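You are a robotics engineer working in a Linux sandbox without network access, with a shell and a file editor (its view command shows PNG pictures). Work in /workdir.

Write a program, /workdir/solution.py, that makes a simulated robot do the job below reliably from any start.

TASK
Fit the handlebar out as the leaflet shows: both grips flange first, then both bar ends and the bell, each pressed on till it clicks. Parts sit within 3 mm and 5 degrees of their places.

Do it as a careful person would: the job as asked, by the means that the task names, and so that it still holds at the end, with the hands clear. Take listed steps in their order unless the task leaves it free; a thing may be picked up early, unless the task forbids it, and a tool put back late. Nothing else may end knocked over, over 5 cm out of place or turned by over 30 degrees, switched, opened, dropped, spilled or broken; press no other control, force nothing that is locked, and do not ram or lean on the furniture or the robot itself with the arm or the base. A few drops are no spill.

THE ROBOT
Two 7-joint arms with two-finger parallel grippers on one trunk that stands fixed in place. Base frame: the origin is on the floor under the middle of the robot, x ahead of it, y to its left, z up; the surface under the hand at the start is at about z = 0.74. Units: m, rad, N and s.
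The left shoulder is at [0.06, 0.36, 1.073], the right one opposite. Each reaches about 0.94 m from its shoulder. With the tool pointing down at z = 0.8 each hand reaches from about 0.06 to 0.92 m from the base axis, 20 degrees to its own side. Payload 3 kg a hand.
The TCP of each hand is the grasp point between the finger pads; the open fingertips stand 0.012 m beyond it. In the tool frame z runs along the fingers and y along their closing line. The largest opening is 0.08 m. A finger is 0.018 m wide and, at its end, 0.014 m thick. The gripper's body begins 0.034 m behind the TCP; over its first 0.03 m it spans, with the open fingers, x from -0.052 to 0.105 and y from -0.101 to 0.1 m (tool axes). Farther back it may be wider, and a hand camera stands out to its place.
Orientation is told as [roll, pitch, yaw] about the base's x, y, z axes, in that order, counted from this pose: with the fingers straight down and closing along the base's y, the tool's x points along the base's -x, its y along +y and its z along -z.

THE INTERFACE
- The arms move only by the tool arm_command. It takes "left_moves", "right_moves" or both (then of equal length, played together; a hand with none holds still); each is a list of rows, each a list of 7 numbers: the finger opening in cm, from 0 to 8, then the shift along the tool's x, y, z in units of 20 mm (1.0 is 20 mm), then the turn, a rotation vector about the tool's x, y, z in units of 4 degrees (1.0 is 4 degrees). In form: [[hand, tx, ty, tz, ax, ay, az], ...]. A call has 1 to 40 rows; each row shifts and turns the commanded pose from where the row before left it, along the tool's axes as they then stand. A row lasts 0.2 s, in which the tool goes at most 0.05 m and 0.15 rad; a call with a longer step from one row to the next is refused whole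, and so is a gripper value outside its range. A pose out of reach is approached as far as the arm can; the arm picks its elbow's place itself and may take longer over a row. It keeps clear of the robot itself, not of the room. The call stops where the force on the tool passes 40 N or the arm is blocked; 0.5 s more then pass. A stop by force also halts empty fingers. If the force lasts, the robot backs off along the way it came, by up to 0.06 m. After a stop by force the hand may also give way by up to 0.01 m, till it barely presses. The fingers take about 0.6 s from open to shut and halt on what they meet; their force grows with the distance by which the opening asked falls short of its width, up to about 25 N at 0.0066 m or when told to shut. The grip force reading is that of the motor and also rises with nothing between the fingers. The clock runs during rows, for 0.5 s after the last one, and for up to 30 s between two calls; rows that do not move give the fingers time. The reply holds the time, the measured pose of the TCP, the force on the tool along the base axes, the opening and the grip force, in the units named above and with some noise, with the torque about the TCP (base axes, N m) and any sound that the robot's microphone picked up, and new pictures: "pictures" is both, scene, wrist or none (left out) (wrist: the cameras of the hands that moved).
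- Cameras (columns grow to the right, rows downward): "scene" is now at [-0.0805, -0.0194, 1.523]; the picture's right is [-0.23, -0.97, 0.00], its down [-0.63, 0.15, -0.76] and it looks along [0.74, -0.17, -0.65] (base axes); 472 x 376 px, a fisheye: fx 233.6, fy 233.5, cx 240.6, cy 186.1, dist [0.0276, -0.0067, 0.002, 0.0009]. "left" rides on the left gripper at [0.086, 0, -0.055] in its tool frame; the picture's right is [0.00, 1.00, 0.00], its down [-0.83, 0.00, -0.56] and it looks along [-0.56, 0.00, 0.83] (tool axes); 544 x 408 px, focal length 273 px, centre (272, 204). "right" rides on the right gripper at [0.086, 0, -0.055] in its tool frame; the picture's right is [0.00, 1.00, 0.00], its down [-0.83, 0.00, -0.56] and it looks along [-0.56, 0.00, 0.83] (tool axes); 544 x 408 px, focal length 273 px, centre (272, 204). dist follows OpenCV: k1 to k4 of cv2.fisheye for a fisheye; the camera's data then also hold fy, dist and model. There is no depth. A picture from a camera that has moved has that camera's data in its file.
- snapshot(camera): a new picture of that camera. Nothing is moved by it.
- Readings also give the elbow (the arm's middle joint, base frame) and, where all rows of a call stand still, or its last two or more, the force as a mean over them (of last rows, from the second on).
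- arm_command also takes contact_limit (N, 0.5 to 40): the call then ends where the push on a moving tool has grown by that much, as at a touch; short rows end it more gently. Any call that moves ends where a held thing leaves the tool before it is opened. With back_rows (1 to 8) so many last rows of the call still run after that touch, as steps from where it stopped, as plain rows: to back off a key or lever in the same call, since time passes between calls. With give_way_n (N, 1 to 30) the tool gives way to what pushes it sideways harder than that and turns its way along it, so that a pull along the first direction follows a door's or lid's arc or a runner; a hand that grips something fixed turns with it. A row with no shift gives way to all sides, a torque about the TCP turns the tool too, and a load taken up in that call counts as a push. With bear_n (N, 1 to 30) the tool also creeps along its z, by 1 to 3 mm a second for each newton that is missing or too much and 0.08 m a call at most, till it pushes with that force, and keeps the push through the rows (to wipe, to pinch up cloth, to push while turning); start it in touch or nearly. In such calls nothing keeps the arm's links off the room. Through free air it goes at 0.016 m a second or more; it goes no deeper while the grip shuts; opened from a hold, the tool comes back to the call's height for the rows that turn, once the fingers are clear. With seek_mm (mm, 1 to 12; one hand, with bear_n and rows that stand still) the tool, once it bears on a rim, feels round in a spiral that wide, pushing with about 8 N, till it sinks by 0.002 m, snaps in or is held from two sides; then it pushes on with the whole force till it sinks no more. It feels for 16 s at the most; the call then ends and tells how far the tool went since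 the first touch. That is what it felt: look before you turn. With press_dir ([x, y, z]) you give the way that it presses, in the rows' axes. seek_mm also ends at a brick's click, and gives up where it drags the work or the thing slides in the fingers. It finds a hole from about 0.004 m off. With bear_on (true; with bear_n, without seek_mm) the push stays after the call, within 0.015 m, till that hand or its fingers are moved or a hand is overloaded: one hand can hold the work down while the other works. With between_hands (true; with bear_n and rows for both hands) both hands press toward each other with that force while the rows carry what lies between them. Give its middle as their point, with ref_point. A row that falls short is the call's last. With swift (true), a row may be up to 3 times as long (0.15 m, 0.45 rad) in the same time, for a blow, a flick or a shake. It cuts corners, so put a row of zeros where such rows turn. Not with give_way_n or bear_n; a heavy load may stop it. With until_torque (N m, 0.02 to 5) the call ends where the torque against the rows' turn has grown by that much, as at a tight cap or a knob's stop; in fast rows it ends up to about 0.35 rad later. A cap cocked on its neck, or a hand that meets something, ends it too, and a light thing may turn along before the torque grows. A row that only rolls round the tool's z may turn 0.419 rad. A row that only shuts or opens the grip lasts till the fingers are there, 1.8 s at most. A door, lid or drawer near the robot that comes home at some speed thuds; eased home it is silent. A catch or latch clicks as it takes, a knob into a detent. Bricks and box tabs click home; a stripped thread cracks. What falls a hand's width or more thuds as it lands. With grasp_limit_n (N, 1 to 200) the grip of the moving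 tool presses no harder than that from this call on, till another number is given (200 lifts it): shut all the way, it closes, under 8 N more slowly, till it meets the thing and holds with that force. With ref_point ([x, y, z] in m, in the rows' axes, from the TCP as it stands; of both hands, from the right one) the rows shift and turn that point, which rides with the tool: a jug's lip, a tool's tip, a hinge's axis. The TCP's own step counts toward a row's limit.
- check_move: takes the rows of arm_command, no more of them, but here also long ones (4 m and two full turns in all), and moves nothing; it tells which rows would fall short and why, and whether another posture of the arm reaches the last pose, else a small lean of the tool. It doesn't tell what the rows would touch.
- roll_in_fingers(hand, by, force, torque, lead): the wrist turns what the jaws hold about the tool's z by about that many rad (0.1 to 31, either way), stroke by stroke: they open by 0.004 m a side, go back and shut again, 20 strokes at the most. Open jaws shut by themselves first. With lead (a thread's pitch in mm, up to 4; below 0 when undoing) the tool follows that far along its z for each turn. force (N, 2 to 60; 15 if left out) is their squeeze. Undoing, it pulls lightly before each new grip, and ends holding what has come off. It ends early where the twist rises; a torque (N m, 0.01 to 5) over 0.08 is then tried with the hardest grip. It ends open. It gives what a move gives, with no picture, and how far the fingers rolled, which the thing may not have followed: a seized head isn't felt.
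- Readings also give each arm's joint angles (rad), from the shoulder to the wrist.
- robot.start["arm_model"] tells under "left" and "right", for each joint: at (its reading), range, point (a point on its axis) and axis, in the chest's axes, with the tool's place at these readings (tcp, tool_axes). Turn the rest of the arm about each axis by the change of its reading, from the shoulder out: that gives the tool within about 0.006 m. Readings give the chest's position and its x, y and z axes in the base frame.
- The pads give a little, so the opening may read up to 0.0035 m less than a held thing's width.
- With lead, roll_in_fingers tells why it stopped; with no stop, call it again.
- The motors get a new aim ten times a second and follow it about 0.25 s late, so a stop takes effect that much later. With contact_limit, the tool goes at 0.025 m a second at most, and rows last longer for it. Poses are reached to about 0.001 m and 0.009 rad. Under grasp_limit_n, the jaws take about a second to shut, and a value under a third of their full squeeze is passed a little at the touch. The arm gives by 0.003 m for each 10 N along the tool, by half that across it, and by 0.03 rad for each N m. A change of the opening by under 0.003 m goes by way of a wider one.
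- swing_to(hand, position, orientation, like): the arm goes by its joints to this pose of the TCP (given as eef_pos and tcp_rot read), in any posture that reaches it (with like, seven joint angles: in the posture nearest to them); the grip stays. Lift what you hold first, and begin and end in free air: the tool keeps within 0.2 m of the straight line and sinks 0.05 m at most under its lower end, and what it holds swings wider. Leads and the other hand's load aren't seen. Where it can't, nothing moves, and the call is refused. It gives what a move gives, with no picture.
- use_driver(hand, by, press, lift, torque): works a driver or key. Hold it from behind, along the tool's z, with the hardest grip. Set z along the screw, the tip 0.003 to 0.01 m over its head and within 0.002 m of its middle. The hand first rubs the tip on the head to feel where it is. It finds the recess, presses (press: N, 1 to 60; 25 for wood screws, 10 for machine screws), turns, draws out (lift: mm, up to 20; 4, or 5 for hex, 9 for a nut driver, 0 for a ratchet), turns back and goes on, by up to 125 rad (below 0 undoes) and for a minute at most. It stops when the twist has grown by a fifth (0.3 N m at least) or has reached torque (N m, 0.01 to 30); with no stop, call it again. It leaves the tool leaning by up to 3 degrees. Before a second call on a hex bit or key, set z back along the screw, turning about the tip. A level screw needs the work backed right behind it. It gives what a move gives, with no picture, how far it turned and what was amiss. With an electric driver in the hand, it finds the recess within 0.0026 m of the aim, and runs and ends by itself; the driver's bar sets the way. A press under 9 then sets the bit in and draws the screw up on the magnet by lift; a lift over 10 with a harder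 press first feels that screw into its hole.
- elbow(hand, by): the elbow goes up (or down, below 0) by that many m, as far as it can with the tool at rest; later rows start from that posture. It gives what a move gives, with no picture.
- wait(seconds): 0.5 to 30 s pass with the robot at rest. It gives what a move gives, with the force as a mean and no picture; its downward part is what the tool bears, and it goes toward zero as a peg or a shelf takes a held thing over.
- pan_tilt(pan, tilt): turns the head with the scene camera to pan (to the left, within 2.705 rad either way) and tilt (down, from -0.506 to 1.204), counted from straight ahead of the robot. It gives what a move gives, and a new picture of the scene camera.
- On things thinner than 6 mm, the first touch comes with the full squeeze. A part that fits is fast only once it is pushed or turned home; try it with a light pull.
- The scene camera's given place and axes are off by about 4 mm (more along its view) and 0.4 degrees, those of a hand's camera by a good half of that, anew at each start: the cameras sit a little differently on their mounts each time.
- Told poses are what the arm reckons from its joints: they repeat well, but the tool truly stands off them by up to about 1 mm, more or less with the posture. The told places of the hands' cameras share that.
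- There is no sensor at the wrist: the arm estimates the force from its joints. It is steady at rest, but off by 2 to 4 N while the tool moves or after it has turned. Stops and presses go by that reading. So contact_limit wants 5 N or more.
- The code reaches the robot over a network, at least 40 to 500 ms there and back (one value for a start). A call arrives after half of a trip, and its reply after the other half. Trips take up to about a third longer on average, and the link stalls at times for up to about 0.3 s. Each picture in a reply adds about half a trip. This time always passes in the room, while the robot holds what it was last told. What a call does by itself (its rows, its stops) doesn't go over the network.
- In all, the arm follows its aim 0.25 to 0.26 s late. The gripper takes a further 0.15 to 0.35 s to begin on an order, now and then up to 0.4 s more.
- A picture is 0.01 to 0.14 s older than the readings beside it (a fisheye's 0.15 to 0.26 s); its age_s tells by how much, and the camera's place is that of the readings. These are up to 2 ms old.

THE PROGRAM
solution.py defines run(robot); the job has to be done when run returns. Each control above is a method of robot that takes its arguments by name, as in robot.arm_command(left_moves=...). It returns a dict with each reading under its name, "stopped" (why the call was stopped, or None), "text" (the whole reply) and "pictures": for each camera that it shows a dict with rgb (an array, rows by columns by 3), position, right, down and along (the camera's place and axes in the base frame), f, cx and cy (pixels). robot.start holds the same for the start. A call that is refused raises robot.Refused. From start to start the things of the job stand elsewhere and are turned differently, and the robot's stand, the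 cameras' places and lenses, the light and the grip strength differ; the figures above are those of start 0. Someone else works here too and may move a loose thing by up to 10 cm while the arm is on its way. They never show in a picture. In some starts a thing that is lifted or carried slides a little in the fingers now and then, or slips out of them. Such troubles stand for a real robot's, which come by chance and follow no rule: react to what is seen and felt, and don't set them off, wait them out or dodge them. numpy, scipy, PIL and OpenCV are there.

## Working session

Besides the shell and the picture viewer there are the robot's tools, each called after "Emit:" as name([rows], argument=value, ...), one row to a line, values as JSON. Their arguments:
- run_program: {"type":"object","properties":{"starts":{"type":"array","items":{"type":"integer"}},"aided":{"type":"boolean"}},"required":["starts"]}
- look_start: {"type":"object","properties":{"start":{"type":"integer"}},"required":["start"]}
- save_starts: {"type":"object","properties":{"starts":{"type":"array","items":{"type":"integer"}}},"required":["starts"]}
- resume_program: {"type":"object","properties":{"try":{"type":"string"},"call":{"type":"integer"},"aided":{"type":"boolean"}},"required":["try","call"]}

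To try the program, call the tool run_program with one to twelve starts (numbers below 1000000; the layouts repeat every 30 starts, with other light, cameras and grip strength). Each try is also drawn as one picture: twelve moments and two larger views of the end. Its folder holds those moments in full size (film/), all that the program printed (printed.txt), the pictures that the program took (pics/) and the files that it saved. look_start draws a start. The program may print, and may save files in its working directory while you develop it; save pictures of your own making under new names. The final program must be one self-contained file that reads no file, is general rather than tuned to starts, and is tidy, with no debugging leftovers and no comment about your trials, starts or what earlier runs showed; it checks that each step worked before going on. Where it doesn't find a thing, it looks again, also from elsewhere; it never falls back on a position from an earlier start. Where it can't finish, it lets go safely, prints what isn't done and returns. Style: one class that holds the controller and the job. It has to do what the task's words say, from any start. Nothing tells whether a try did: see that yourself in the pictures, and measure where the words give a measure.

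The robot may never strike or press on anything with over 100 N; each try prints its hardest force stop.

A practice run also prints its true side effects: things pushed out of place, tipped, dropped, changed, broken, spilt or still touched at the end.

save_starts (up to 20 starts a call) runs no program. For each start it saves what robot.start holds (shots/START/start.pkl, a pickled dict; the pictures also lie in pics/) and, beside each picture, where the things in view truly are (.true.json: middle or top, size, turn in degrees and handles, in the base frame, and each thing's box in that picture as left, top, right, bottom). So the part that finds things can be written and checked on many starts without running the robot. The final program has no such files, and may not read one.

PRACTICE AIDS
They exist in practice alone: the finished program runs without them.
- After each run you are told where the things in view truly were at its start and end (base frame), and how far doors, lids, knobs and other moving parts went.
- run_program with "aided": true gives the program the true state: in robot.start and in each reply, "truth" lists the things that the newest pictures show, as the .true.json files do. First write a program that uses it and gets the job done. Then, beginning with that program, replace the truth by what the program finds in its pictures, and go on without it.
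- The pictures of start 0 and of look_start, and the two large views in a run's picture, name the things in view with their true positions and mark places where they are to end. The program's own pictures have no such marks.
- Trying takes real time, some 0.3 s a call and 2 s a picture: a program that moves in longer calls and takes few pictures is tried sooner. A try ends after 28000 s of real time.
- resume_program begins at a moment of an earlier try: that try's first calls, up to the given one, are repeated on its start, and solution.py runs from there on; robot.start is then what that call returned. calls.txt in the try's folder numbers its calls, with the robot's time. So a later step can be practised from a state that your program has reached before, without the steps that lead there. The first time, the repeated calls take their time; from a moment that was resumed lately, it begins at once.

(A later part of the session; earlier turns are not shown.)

View /workdir/tmp/a.png

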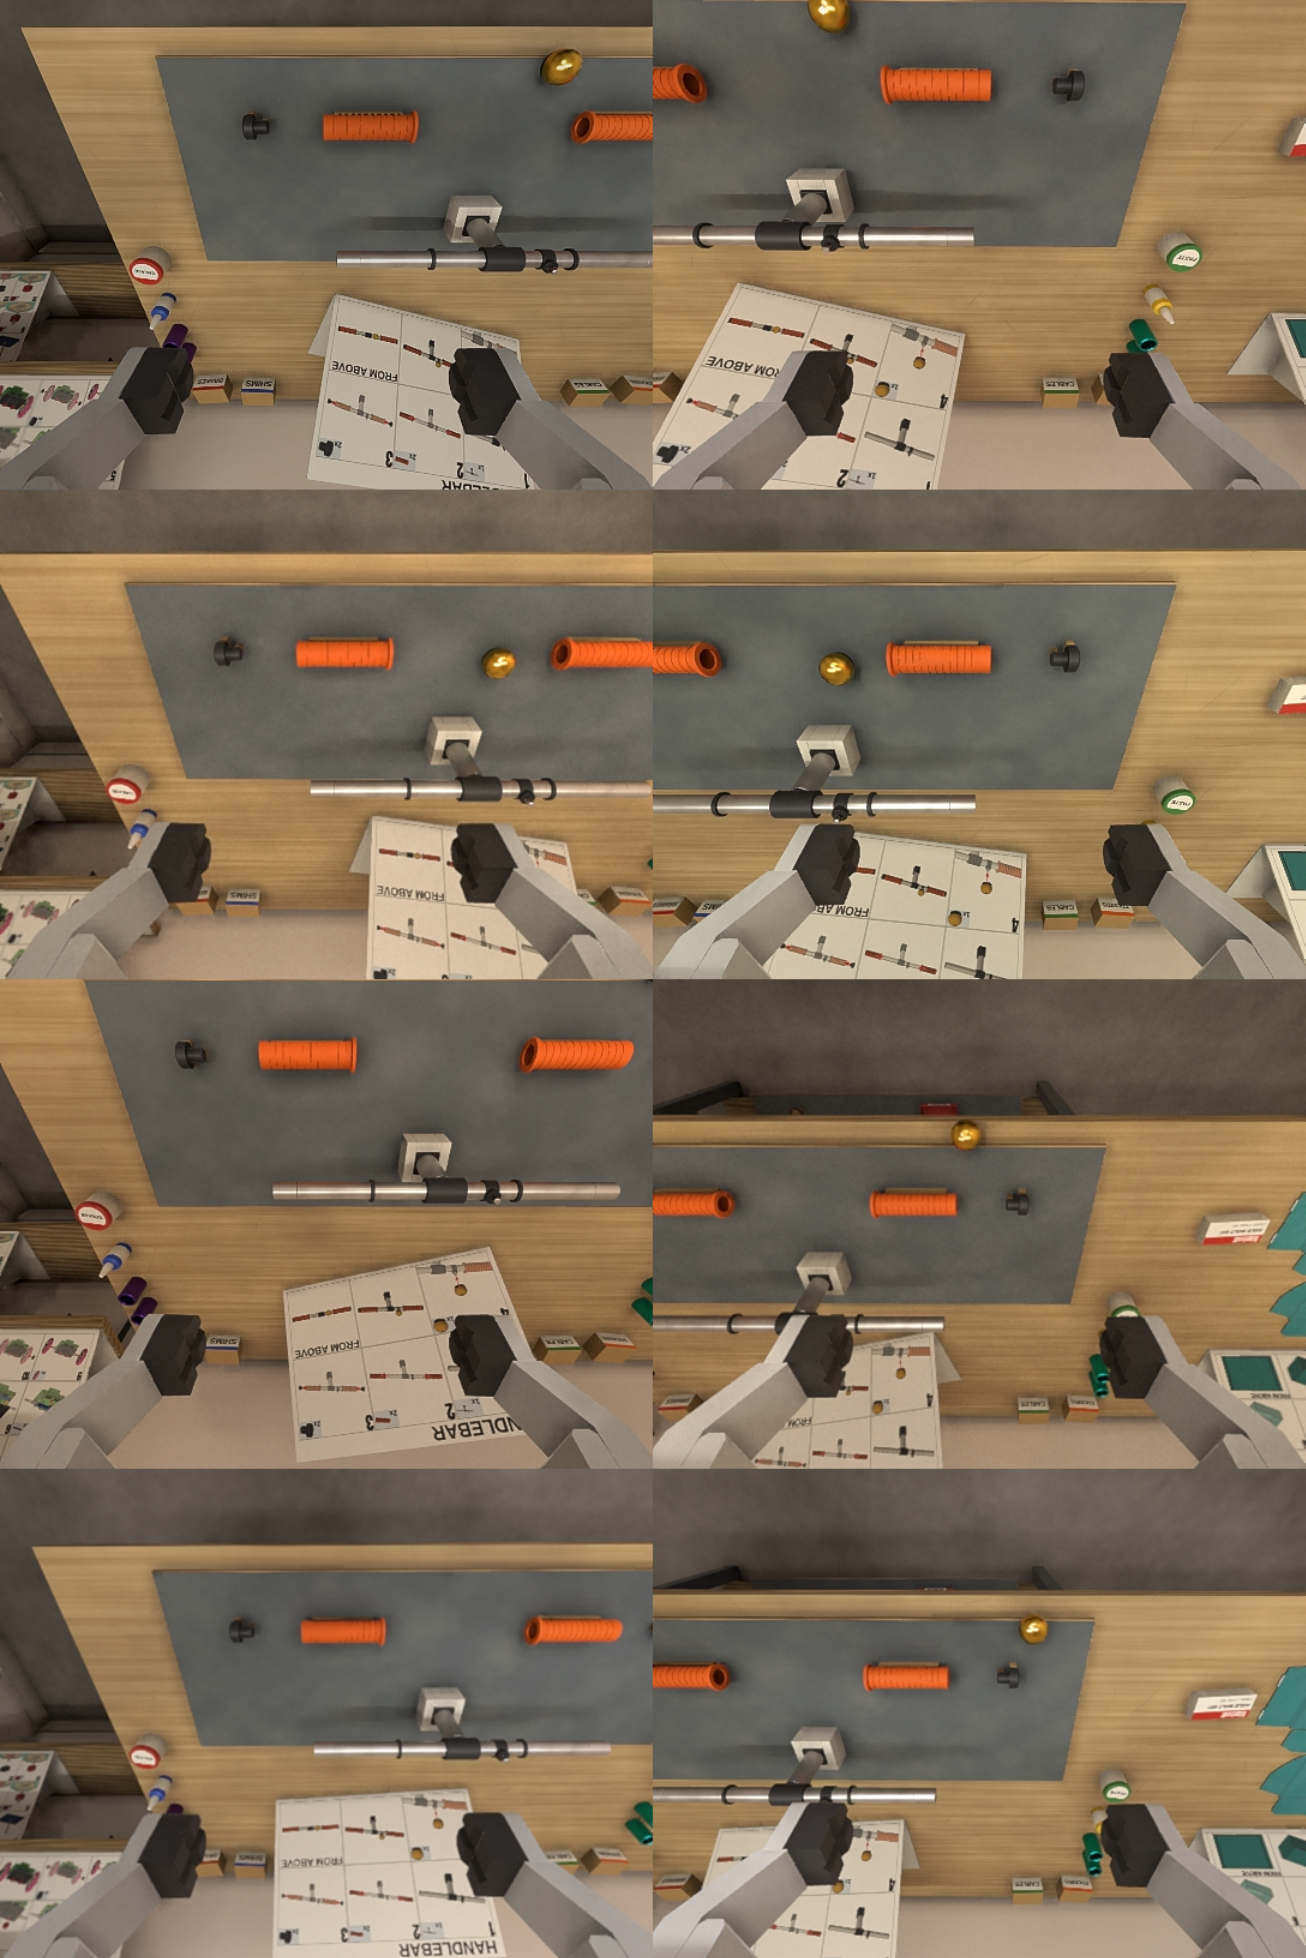

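View /workdir/tmp/b.png

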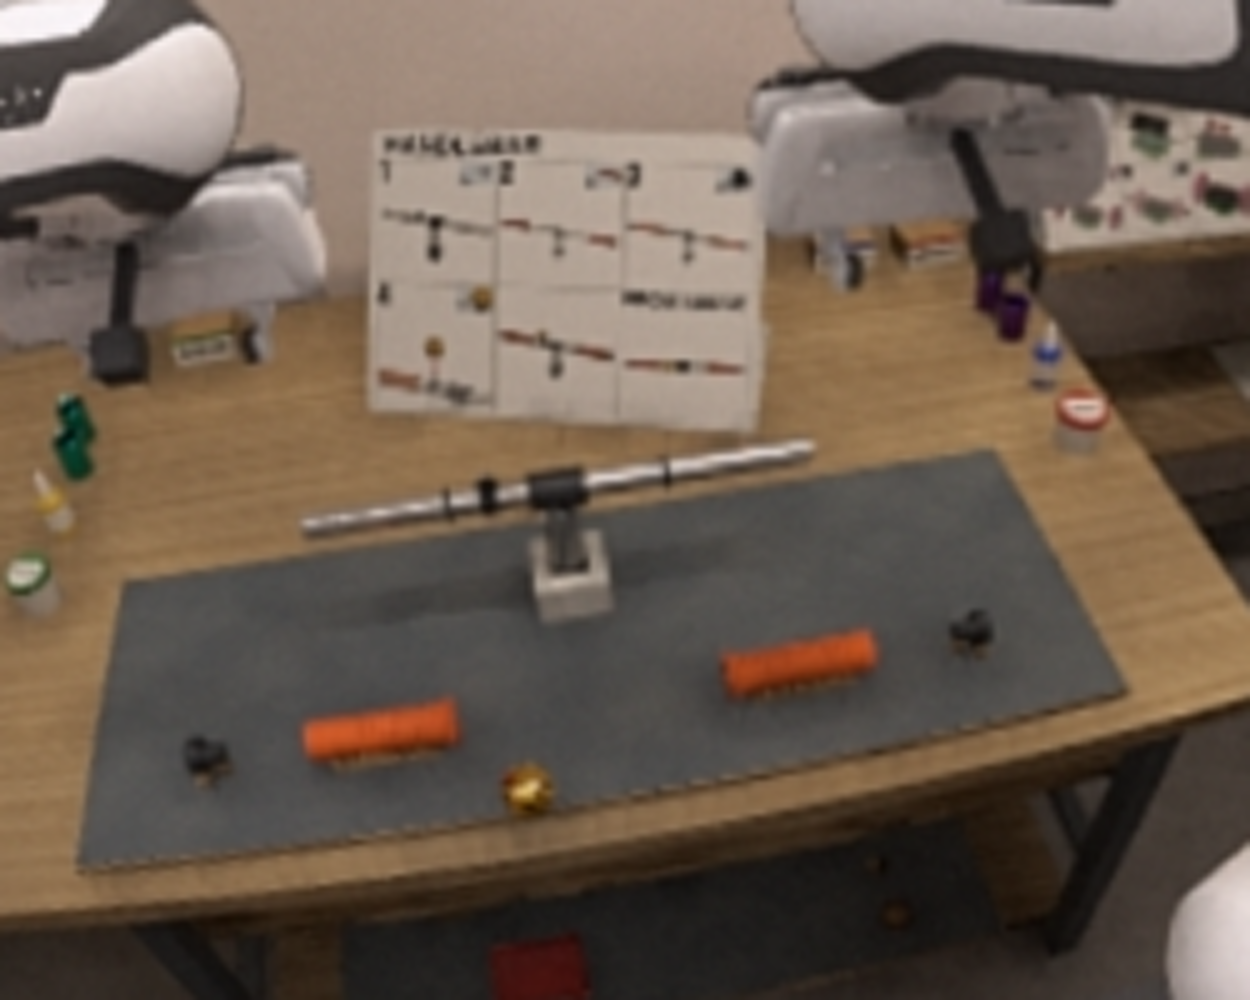

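```bash
cd /workdir; mkdir -p dev; cat > dev/lib.py <<'EOF'
import numpy as np, cv2, pickle, time
from scipy.spatial.transform import Rotation as Rot
R0=np.diag([-1.,1,-1])
def rpy(r=0,p=0,y=0): return Rot.from_euler('xyz',[r,p,y],degrees=True).as_matrix()@R0
class Bot:
    def __init__(s,robot):
        s.r=robot; s.last=robot.start; s.grip={h:min(8.0,robot.start[h+'_finger_gap']*100) for h in('left','right')}; s.n=0; s.log=[]
    def pose(s,h):
        return np.array(s.last[h+'_eef_pos']), Rot.from_euler('xyz',s.last[h+'_tcp_rot']).as_matrix()@R0
    def rows(s,h,p,R,n,g):
        p0,Rs=s.pose(h)
        rv=Rot.from_matrix(Rs.T@R).as_rotvec()/n
        out=[];Rc=Rs
        for i in range(n):
            out.append([g,*(Rc.T@(p-p0)/n/0.02),*(rv/np.radians(4))])
            Rc=Rc@Rot.from_rotvec(rv).as_matrix()
        return [[float(v) for v in r] for r in out]
    def move(s,step=0.035,hold=0,pictures='none',show=True,**kw):
        tg={h:kw.pop(h) for h in('left','right') if h in kw}
        n=1
        for h,t in tg.items():
            p0,Rs=s.pose(h)
            if len(t)>2: s.grip[h]=t[2]
            n=max(n,int(np.ceil(np.linalg.norm(np.array(t[0])-p0)/step)),int(np.ceil(Rot.from_matrix(Rs.T@t[1]).magnitude()/0.12)))
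        n=min(n,40-hold)
        a={h+'_moves':s.rows(h,np.array(t[0],float),t[1],n,s.grip[h])+[[s.grip[h],0,0,0,0,0,0]]*hold for h,t in tg.items()}
        s.last=s.r.arm_command(pictures=pictures,**a,**kw)
        if show:
            for h,t in tg.items():
                p,R=s.pose(h)
                print(f"t={s.last['time_s']:.1f}",h,'p',p,'err',np.round((p-t[0])*1000,1),'rot',np.round(Rot.from_matrix(R@t[1].T).as_rotvec(degrees=True),2),'F',s.last[h+'_wrist_force'],'T',s.last[h+'_torque'],'gap',s.last[h+'_finger_gap'],s.last[h+'_finger_force'])
            s.extra()
        return s.last
    def extra(s):
        ex=[l for l in s.last['text'].split('\n') if not l.startswith(('left_','right_','chest','head','time_s','pictures'))]
        if ex or s.last['stopped']: print('   >>',s.last['stopped'],ex)
    def snap(s,cam,name=None):
        r=s.r.snapshot(camera=cam)
        p=dict(r['pictures'][cam]); p['reading']={k:v for k,v in r.items() if k!='pictures'}
        pickle.dump(p,open(f'snap_{name or s.n}_{cam}.pkl','wb')); s.n+=1
        return p
    def things(s,rep=None):
        return (rep or s.r.start)['truth']
EOF
cat > dev/e1.py <<'EOF'
def run(robot):
    b=Bot(robot)
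    print(robot.start['truth'])
    print([m for m in dir(robot) if not m.startswith('_')])
    X,Y=0.626,-0.02
    # leaflet
    b.move(left=([0.55,0.25,1.1],rpy()),right=([0.66,-0.06,1.02],rpy(0,-25,0)))
    b.snap('right','leaf')
    print(b.last['text'])
    b.move(right=([0.5,-0.25,1.1],rpy()))
    b.move(left=([X-0.14,Y+0.17,0.87],rpy(0,0,-90)),right=([X-0.14,Y-0.17,0.87],rpy(0,0,90)))
    b.snap('left','grip');b.snap('right','grip')
    b.move(left=([X-0.14,Y+0.32,0.82],rpy(0,0,-90)),right=([X-0.14,Y-0.32,0.82],rpy(0,0,0)))
    b.snap('left','plug');b.snap('right','plug')
    b.move(left=([X-0.03,Y+0.26,0.92],rpy(0,0,-90)),right=([X-0.03,Y-0.26,0.92],rpy(0,0,90)))
    b.move(left=([X,Y+0.21,0.90],rpy(0,0,-90)),right=([X,Y-0.21,0.90],rpy(0,0,90)))
    b.snap('left','bar');b.snap('right','bar')
    b.move(left=([X,Y+0.21,1.0],rpy(0,0,-90)),right=([X,Y-0.3,1.05],rpy(0,0,90)))
    b.move(left=([X,Y+0.04,0.93],rpy(0,0,0)))
    b.snap('left','post')
    b.move(left=([X-0.02,Y+0.04,0.90],rpy(0,-25,0)))
    b.snap('left','post2')
    b.move(left=([X-0.1,Y+0.04,0.96],rpy(0,0,0)))
    b.move(left=([0.417,0.04,0.81],rpy(0,0,0)))
    b.snap('left','bell')
    b.move(left=([X-0.08,Y,0.81],rpy(0,-15,0)))
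    b.snap('left','socket')
    b.move(left=([X-0.14,Y+0.1,1.0],rpy(0,0,0)))
EOF
cat dev/lib.py dev/e1.py > solution.py
```

```text
(no output)
```

Emit:
run_program(starts=[0], aided=true)

```text
start 0: the program ran to its end; ended at 31 s after 24 calls; force stops 0; side effects: none; picture: runs/004_start0/film.png
truly, at the start (base frame, m): orange handlebar grip middle [0.486, 0.15, 0.775], turned -80.0 degrees; black bar end middle [0.486, 0.298, 0.775], turned -90.0 degrees; orange handlebar grip middle [0.486, -0.19, 0.775], turned -100.0 degrees; black bar end middle [0.486, -0.337, 0.775], turned -90.0 degrees; brass bell middle [0.417, 0.04, 0.768], turned 69.0 degrees; silver handlebar middle [0.626, -0.02, 0.828], turned -90.0 degrees; handlebar kit board middle [0.566, -0.02, 0.766], turned -90.0 degrees
truly, at the end (base frame, m): orange handlebar grip middle [0.486, 0.15, 0.775], turned -80.0 degrees; black bar end middle [0.486, 0.298, 0.775], turned -90.0 degrees; orange handlebar grip middle [0.486, -0.19, 0.775], turned -100.0 degrees; black bar end middle [0.486, -0.337, 0.775], turned -90.0 degrees; brass bell middle [0.417, 0.04, 0.768], turned 69.0 degrees; silver handlebar middle [0.626, -0.02, 0.828], turned -90.0 degrees; handlebar kit board middle [0.566, -0.02, 0.766], turned -90.0 degrees; grease pot middle [0.726, -0.555, 0.762], turned -100.0 degrees; threadlock dropper middle [0.826, -0.56, 0.779], turned 90.0 degrees
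.   0.22] F [4.2, 0.0, -8.0] T [-0.28, 0.68, -0.27] gap 0.0801 0.1
t=15.6 right p [ 0.597  -0.2793  0.9195] err [ 1.   0.7 -0.5] rot [0.11 0.4  0.3 ] F [1.3, -0.4, 3.5] T [0.25, 0.24, 0.04] gap 0.0801 0.0
   >> None ["left joints allow a turn about the tool's z of: [2.443, -3.491]", "right joints allow a turn about the tool's z of: [3.491, -2.269]"]
t=16.6 left p [0.6266 0.1893 0.901 ] err [ 0.6 -0.7  1. ] rot [-0.   -0.11 -0.18] F [4.5, 0.9, -6.8] T [-0.26, 0.8, -0.23] gap 0.0801 0.0
t=16.6 right p [ 0.6254 -0.2288  0.9006] err [-0.6  1.2  0.6] rot [-0.23 -0.23 -0.39] F [0.6, 1.2, 2.9] T [-0.03, -0.03, -0.1] gap 0.0801 0.1
   >> None ["left joints allow a turn about the tool's z of: [2.967, -4.014]", "right joints allow a turn about the tool's z of: [4.014, -2.967]"]
t=18.6 left p [0.6257 0.1904 0.9992] err [-0.3  0.4 -0.8] rot [-0.11 -0.11 -0.18] F [5.7, 0.6, -8.3] T [-0.21, 0.76, -0.36] gap 0.0801 0.0
t=18.6 right p [ 0.6269 -0.3214  1.0496] err [ 0.9 -1.4 -0.4] rot [ 0.23 -0.06  0.13] F [0.9, 0.1, 4.4] T [0.07, 0.01, -0.1] gap 0.0801 0.1
   >> None ["left joints allow a turn about the tool's z of: [2.443, -3.316]", "right joints allow a turn about the tool's z of: [3.491, -2.094]"]
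t=22.1 left p [0.6263 0.0197 0.9303] err [ 0.3 -0.3  0.3] rot [-0.12  0.29  0.17] F [0.0, -0.2, 0.2] T [0.04, 0.04, 0.07] gap 0.0801 0.1
   >> None ["left joints allow a turn about the tool's z of: [4.712, -2.094]"]
t=23.6 left p [0.6066 0.0209 0.9008] err [0.6 0.9 0.8] rot [-0.1  -0.21 -0.05] F [-1.6, -0.1, -1.9] T [0.06, -0.17, 0.15] gap 0.0801 0.0
   >> None ["left joints allow a turn about the tool's z of: [5.061, -2.094]"]
t=25.2 left p [0.5251 0.0194 0.9593] err [-0.9 -0.6 -0.7] rot [-0.17 -0.23 -0.  ] F [0.2, 0.5, -0.3] T [-0.02, 0.01, 0.12] gap 0.0801 0.2
   >> None ["left joints allow a turn about the tool's z of: [4.363, -1.396]"]
t=27.0 left p [0.4167 0.0399 0.8106] err [-0.3 -0.1  0.6] rot [0.29 0.11 0.11] F [0.0, 0.4, 0.1] T [0.02, 0.1, 0.1] gap 0.0801 0.0
   >> None ["left joints allow a turn about the tool's z of: [5.061, -2.094]"]
t=28.7 left p [ 0.5458 -0.02    0.8104] err [-0.2  0.   0.4] rot [0.11 0.62 0.14] F [-0.9, -0.4, -1.9] T [0.09, 0.07, 0.05] gap 0.0801 0.1
   >> None ["left joints allow a turn about the tool's z of: [5.061, -2.094]"]
t=30.9 left p [0.4846 0.0808 0.9989] err [-1.4  0.8 -1.1] rot [-0.29 -0.92 -0.4 ] F [1.1, 0.4, -0.2] T [-0.03, 0.08, -0.06] gap 0.0801 0.1
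   >> None ["left joints allow a turn about the tool's z of: [4.189, -1.396]"]
```

```bash
cd /workdir; ls runs/004_start0 runs/004_start0/*/; head -c 5000 runs/004_start0/printed.txt; cat runs/004_start0/calls.txt | cut -c1-200
```

```text
runs/004_start0:
calls.txt
film
film.png
pics
printed.txt
snap_bar_left.pkl
snap_bar_right.pkl
snap_bell_left.pkl
snap_grip_left.pkl
snap_grip_right.pkl
snap_leaf_right.pkl
snap_plug_left.pkl
snap_plug_right.pkl
snap_post2_left.pkl
snap_post_left.pkl
snap_socket_left.pkl
solution.py

runs/004_start0/film/:
00_0s.png
01_0s.png
02_8s.png
03_8s.png
04_16s.png
05_16s.png
06_22s.png
07_22s.png
08_27s.png
09_27s.png
10_31s.png
11_31s.png

runs/004_start0/pics/:
000_left.json
000_left.png
000_right.json
000_right.png
000_scene.json
000_scene.png
002_right.json
002_right.png
006_left.json
006_left.png
007_right.json
007_right.png
009_left.json
009_left.png
010_right.json
010_right.png
014_left.json
014_left.png
015_right.json
015_right.png
019_left.json
019_left.png
021_left.json
021_left.png
024_left.json
024_left.png
027_left.json
027_left.png
[{'name': 'orange handlebar grip', 'centre': [0.486, 0.15, 0.775], 'size': [0.04, 0.038, 0.12], 'yaw': -80.0, 'tilt': 90, 'foot_top_z': [0.755, 0.795]}, {'name': 'black bar end', 'centre': [0.486, 0.298, 0.775], 'size': [0.031, 0.031, 0.031], 'yaw': -90.0, 'tilt': 90, 'foot_top_z': [0.76, 0.791]}, {'name': 'orange handlebar grip', 'centre': [0.486, -0.19, 0.775], 'size': [0.04, 0.038, 0.12], 'yaw': -100.0, 'tilt': 90, 'foot_top_z': [0.755, 0.795]}, {'name': 'black bar end', 'centre': [0.486, -0.337, 0.775], 'size': [0.031, 0.031, 0.031], 'yaw': -90.0, 'tilt': 90, 'foot_top_z': [0.76, 0.791]}, {'name': 'brass bell', 'centre': [0.417, 0.04, 0.768], 'size': [0.04, 0.04, 0.032], 'yaw': 69.0, 'tilt': 0,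 'foot_top_z': [0.752, 0.784]}, {'name': 'silver handlebar', 'centre': [0.626, -0.02, 0.828], 'size': [0.364, 0.034, 0.153], 'yaw': -90.0, 'tilt': 0, 'foot_top_z': [0.752, 0.905]}, {'name': 'handlebar kit board', 'centre': [0.566, -0.02, 0.766], 'size': [0.88, 0.32, 0.052], 'yaw': -90.0, 'tilt': 0, 'foot_top_z': [0.74, 0.792]}]
['Refused', 'start']
t=2.4 left p [0.5501 0.2504 1.0994] err [ 0.1  0.4 -0.6] rot [-0.   -0.11 -0.11] F [-0.5, -0.7, 0.3] T [0.09, -0.05, 0.06] gap 0.0801 0.1
t=2.4 right p [ 0.6595 -0.0606  1.0196] err [-0.5 -0.6 -0.4] rot [-0.1   0.31 -0.05] F [0.2, 0.0, 0.2] T [-0.09, 0.08, -0.06] gap 0.0801 0.0
   >> None ["left joints allow a turn about the tool's z of: [3.84, -1.92]", "right joints allow a turn about the tool's z of: [1.222, -4.712]"]
time_s: 2.4
left_eef_pos: [0.5501, 0.2504, 1.0994]
left_tcp_rot: [0.0, -0.002, -0.002]
left_wrist_force: [-0.5, -0.7, 0.3]
left_torque: [0.09, -0.05, 0.06]
left_finger_gap: 0.0801
left_finger_force: 0.1
left_joint angles: [0.152, -0.157, 0.065, 2.175, 0.01, 1.124, 0.211]
left_elbow: [0.0911, 0.35, 1.398]
right_eef_pos: [0.6595, -0.0606, 1.0196]
right_tcp_rot: [-0.002, -0.431, 0.0]
right_wrist_force: [0.2, 0.0, 0.2]
right_torque: [-0.09, 0.08, -0.06]
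right_finger_gap: 0.0801
right_finger_force: 0.0
right_joint angles: [0.234, 0.278, 0.26, 1.967, -0.501, 0.572, 0.85]
right_elbow: [0.2141, -0.3021, 1.355]
left joints allow a turn about the tool's z of: [3.84, -1.92]
right joints allow a turn about the tool's z of: [1.222, -4.712]
chest position: [-0.0001, -0.0, 1.073]
chest axes: [[1.0, 0.0001, 0.0001], [-0.0001, 1.0, 0.0001], [-0.0001, -0.0001, 1.0]]
head pan, tilt: [-0.227, 0.703]
t=4.8 right p [ 0.5001 -0.2496  1.0996] err [ 0.1  0.4 -0.4] rot [ 0.17 -0.4   0.23] F [1.3, 2.7, 0.5] T [-0.2, 0.2, 0.01] gap 0.0801 0.0
   >> None ["right joints allow a turn about the tool's z of: [1.92, -4.014]"]
t=8.2 left p [0.4856 0.1498 0.8696] err [-0.4 -0.2 -0.4] rot [-0.11  0.17 -0.41] F [5.4, 0.6, -8.0] T [-0.2, 0.83, -0.19] gap 0.0801 0.1
t=8.2 right p [ 0.486  -0.1911  0.8696] err [ 0.  -1.1 -0.4] rot [-0.29  0.23 -0.33] F [2.4, 1.4, 4.0] T [0.04, 0.17, -0.11] gap 0.0801 0.1
   >> None ["left joints allow a turn about the tool's z of: [2.618, -3.316]", "right joints allow a turn about the tool's z of: [3.316, -2.443]"]
t=11.9 left p [0.4851 0.2998 0.8209] err [-0.9 -0.2  0.9] rot [0.29 0.   0.22] F [4.2, -0.1, -7.2] T [-0.14, 0.67, -0.19] gap 0.0801 0.1
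t=11.9 right p [ 0.4858 -0.3405  0.8202] err [-0.2 -0.5  0.2] rot [ 0.11 -0.23  0.11] F [1.7, 1.2, -1.1] T [-0.16, 0.17, 0.07] gap 0.0801 0.0
   >> None ["left joints allow a turn about the tool's z of: [2.967, -4.189]", "right joints allow a turn about the tool's z of: [2.793, -4.538]"]
t=15.6 left p [0.5956 0.2404 0.9204] err [-0.4  0.4  0.4] rot [0.11 0.   0.22] F [4.2, 0.0, -8.0] T [-0.28, 0.68, -0.27] gap 0.0801 0.1
t=15.6 right p [ 0.597  -0.2793  0.9195] err [ 1.   0.7 -0.5] rot [0.11 0.4  0.3 ] F [1.3, -0.4, 3.5] T [0.25, 0.24, 0.04] gap 0.0801 0.0
   >> None ["left joints allow a turn about the tool's z of: [2.443, -3.491]", "right joints allow a turn about the tool's z of: [3.491, -2.269]"]
t=16.6 left p [0.6266 0.1893 0.901 ] err [ 0.6 -0.7  1. ] rot [-0.   -0.11 -0.18] F [4.5, 0.9, -6.8] T [-0.26, 0.8, -0.23] gap 0.0801 0.0
t=16.6 right p [ 0.6254 -0.2288  0.9006] err [-0.6  1.2  0.6] rot [-0.23 -0.23 -0.39] F [0.6, 1.2, 2.9] T [-0.03, -0.03, -0.1] gap 0.0801 0.1
   >> None ["left joints allow a turn about the tool's z of: [2.967, -4.014]", "right joints allow a turn about the tool's z of: [4.014, -2.967]"]
t=18.6 left p [0.6257 0.1904 0.9992] err [-0.3  0.4 -0.8] rot [-0.11 -0.11 -0.18] F [5.7, 0.6, -8.3] T [-0.21, 0.76, -0.36] gap 0.0801 0.0
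t=18.6 right p [ 0.6269 -0.3214  1.0496] err [ 0.9 -1.4 -0.4] rot [ 0.23 -0.06  0.13] F [0.9, 0.1, 4.4] T [0.07, 0.01, -0.1] gap 0.0801 0.1
   >> None ["left joints allow a turn about the tool's z of: [2.443, -3.316]", "right joints allow a turn about the tool's z of: [3.491, -2.094]"]
t=22.1 left p [0.6263 0.0197 0.9303] err [ 0.3 -0.3  0.3] rot [-0.12  0.29  0.17] F [0.0, -0.2, 0.2] T [0.04, 0.04, 0.07] gap 0.0801 0.1
   >> None ["left joints allow a turn about the tool's z of: [4.712, -2.094]"]
t=23.6 left p [0.6066 0.0209 0.9008] err [0.6 0.9 0.8] rot [-0.1  -01 2.4 s arm_command
2 2.5 s snapshot
3 4.8 s arm_command
4 8.2 s arm_command
5 8.3 s snapshot
6 8.4 s snapshot
7 11.9 s arm_command
8 11.9 s snapshot
9 12.1 s snapshot
10 15.6 s arm_command
11 16.6 s arm_command
12 16.6 s snapshot
13 16.8 s snapshot
14 18.6 s arm_command
15 22.1 s arm_command
16 22.1 s snapshot
17 23.6 s arm_command
18 23.7 s snapshot
19 25.2 s arm_command
20 27.0 s arm_command
21 27.1 s snapshot
22 28.7 s arm_command
23 28.8 s snapshot
24 30.9 s arm_command
```

View /workdir/runs/004_start0/film.png

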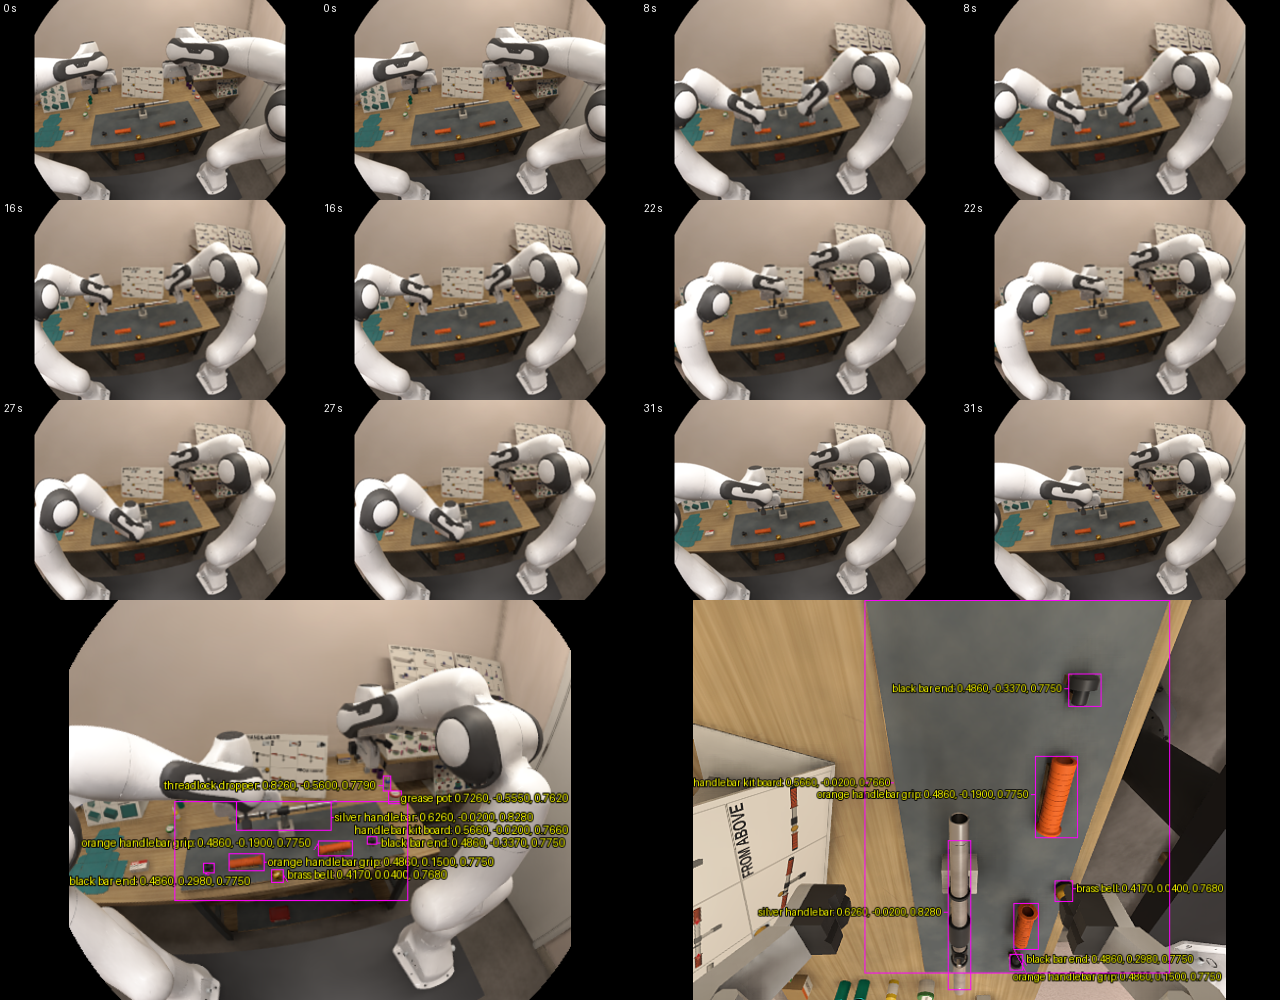

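```bash
cd /workdir; cat > dev/show.py <<'EOF'
import sys,pickle,cv2,numpy as np
out=sys.argv[1]; sc=float(sys.argv[2]); cols=int(sys.argv[3])
ims=[]
for f in sys.argv[4:]:
    im=pickle.load(open(f,'rb'))['rgb'][:,:,::-1].copy() if f.endswith('pkl') else cv2.imread(f)
    im=cv2.resize(im,(int(544*sc),int(408*sc)),interpolation=cv2.INTER_CUBIC)
    cv2.putText(im,f.split('/')[-1],(5,15),0,0.5,(0,255,255),1); ims.append(im)
while len(ims)%cols: ims.append(ims[0]*0)
cv2.imwrite(out,np.vstack([np.hstack(ims[i:i+cols]) for i in range(0,len(ims),cols)]))
EOF
R=runs/004_start0; python3 dev/show.py tmp/a.png 1.4 2 $R/snap_grip_left.pkl $R/snap_bar_left.pkl $R/snap_plug_left.pkl $R/snap_plug_right.pkl;  python3 dev/show.py tmp/b.png 1.4 2 $R/snap_post_left.pkl $R/snap_post2_left.pkl $R/snap_bell_left.pkl $R/snap_socket_left.pkl; python3 -c "
import pickle,cv2
im=pickle.load(open('$R/snap_leaf_right.pkl','rb'))['rgb'][::-1,::-1,::-1]
cv2.imwrite('tmp/c.png',cv2.resize(im,None,fx=2.5,fy=2.5,interpolation=cv2.INTER_CUBIC))"
```

```text
(no output)
```

View /workdir/tmp/a.png

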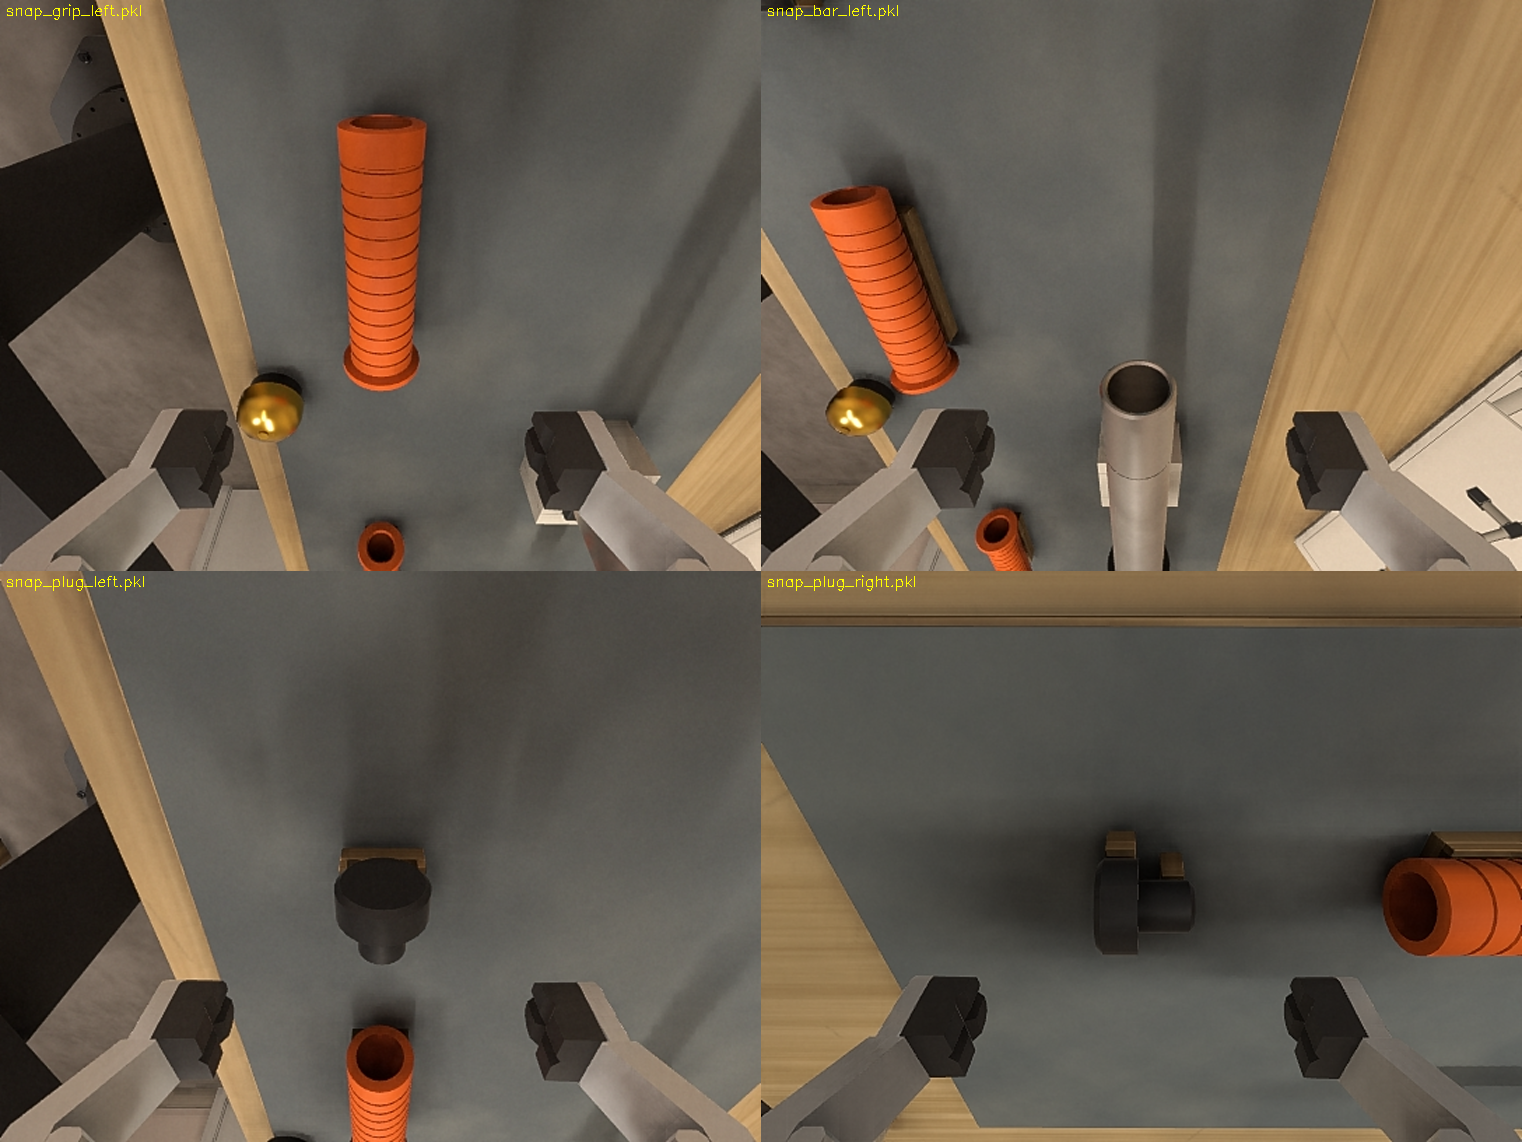

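View /workdir/tmp/b.png

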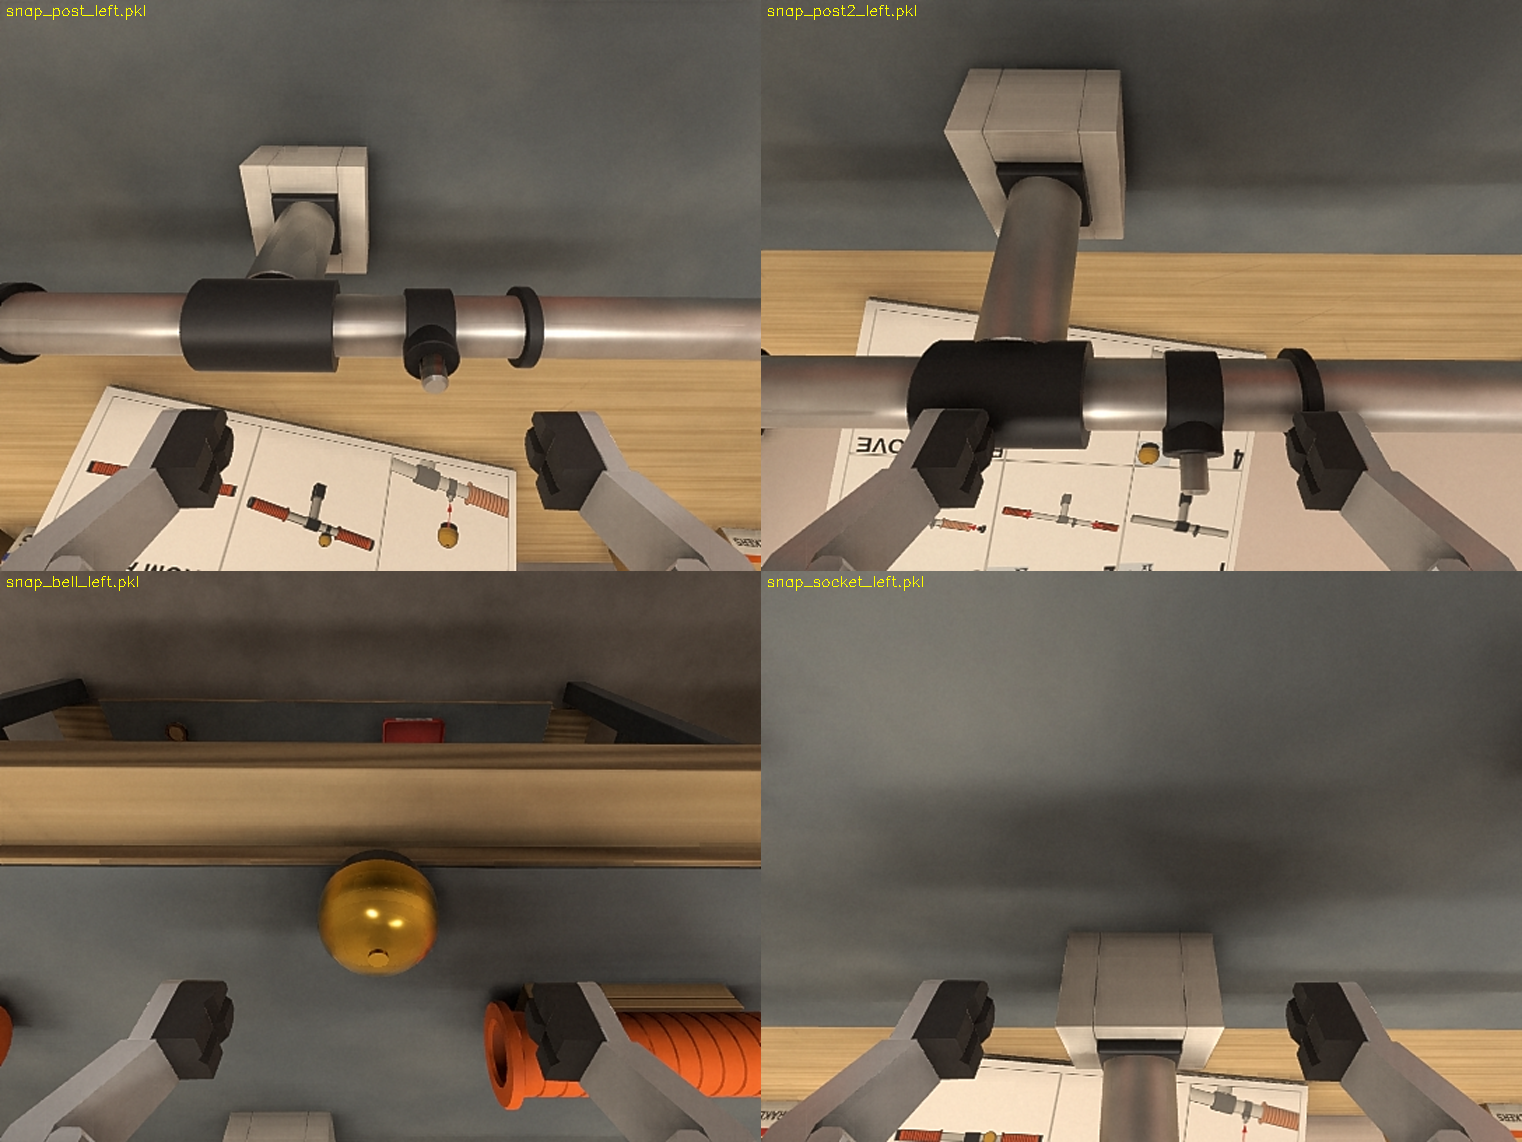

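View /workdir/tmp/c.png

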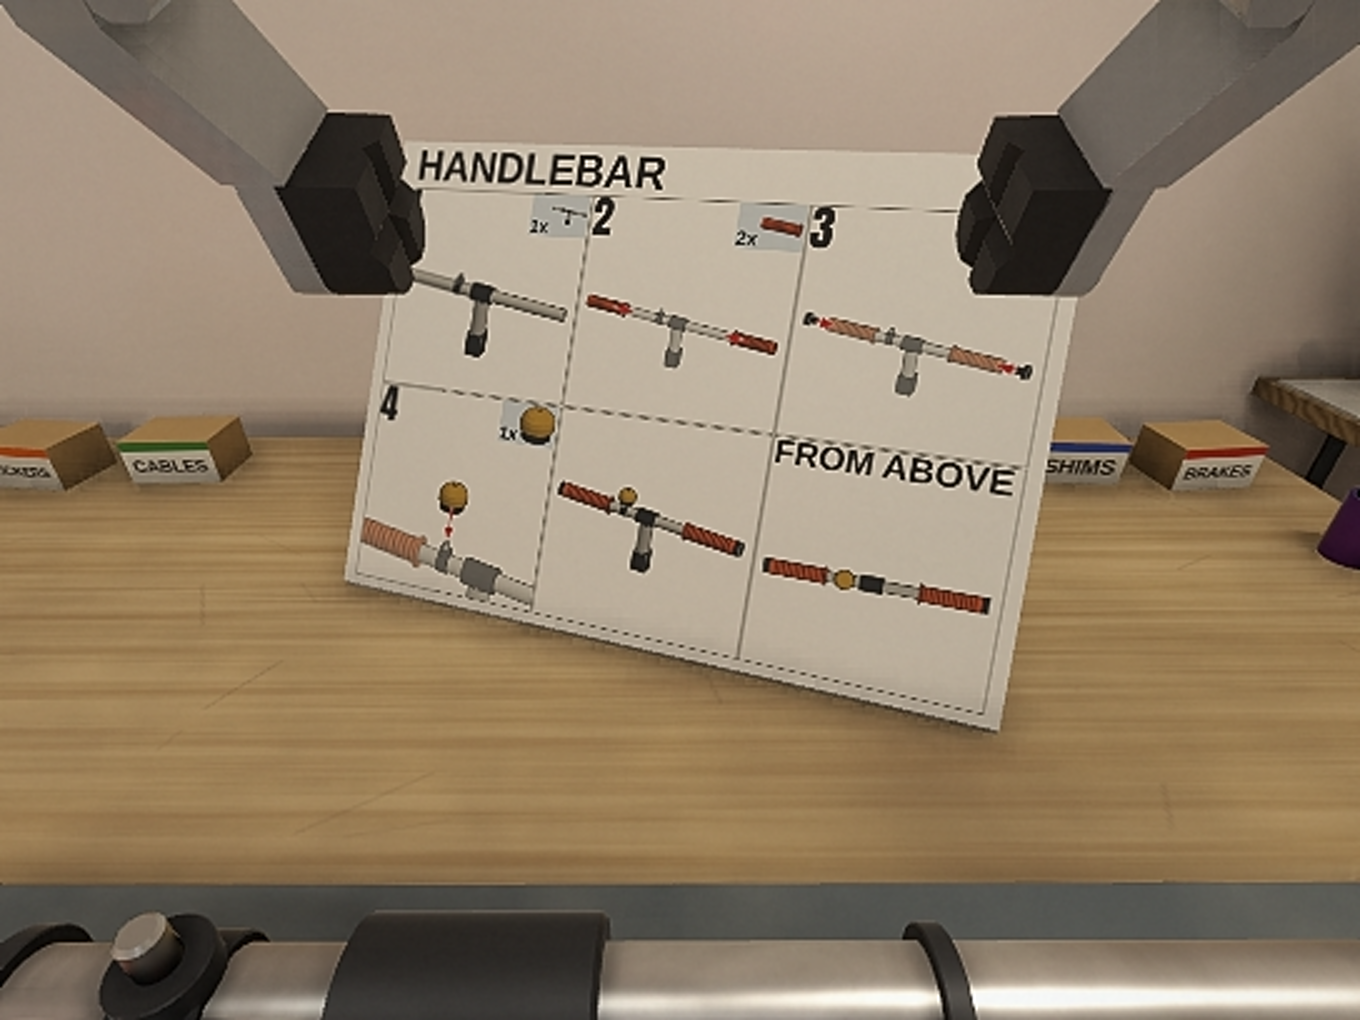

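```bash
cd /workdir; cat > dev/geo.py <<'EOF'
import numpy as np,pickle,cv2
def load(f): return pickle.load(open(f,'rb'))
def ray(p,u,v):
    d=p['along']+p['right']*(u-p['cx'])/p['f']+p['down']*(v-p['cy'])/p['f']; return d/np.linalg.norm(d)
def proj(p,X):
    d=np.asarray(X,float)-p['position']; z=d@p['along']
    return np.stack([p['cx']+p['f']*(d@p['right'])/z,p['cy']+p['f']*(d@p['down'])/z],-1)
def hit(p,u,v,ax,val):
    d=ray(p,u,v); return p['position']+d*(val-p['position'][ax])/d[ax]
def rect(p,ax,val,a0,a1,b0,b1,res=0.0001):
    """orthophoto onto plane axis=val; a along the columns, b along the rows"""
    o=[i for i in range(3) if i!=ax]
    A,B=np.meshgrid(np.arange(a0,a1,res*np.sign(a1-a0)),np.arange(b0,b1,res*np.sign(b1-b0)))
    X=np.zeros(A.shape+(3,));X[...,ax]=val;X[...,o[0]]=A;X[...,o[1]]=B
    uv=proj(p,X).astype(np.float32)
    return cv2.remap(p['rgb'],uv[...,0],uv[...,1],cv2.INTER_CUBIC)
def crop(p,u0,u1,v0,v1,s=6,gam=1.0):
    im=p['rgb'][v0:v1,u0:u1,::-1]; im=(255*(im/255.)**gam).astype(np.uint8)
    im=cv2.resize(im,None,fx=s,fy=s,interpolation=cv2.INTER_CUBIC)
    for u in range(-(-u0//10)*10,u1,10):
        x=int((u-u0+.5)*s); cv2.line(im,(x,0),(x,8),(0,255,255)); 
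        if u%20==0: cv2.putText(im,str(u),(x-12,22),0,0.4,(0,255,255))
    for v in range(-(-v0//10)*10,v1,10):
        y=int((v-v0+.5)*s); cv2.line(im,(0,y),(8,y),(0,255,255)); cv2.putText(im,str(v),(10,y+4),0,0.4,(0,255,255))
    return im
def tile(ims,cols):
    h=max(i.shape[0] for i in ims);w=max(i.shape[1] for i in ims)
    ims=[cv2.copyMakeBorder(i,0,h-i.shape[0],0,w-i.shape[1],cv2.BORDER_CONSTANT) for i in ims]
    while len(ims)%cols: ims.append(ims[0]*0)
    return np.vstack([np.hstack(ims[i:i+cols]) for i in range(0,len(ims),cols)])
EOF
python3 -c "
import sys; sys.path.insert(0,'dev')
from geo import *
R='runs/004_start0/snap_'
a=crop(load(R+'bar_left.pkl'),220,330,240,360,gam=.8)
b=crop(load(R+'plug_right.pkl'),220,330,170,290,gam=.6)
c=crop(load(R+'post2_left.pkl'),260,370,240,360,gam=.7)
d=crop(load(R+'bell_left.pkl'),215,325,180,300,gam=.7)
cv2.imwrite('tmp/a.png',tile([a,b,c,d],2))
"
```

```text
(no output)
```

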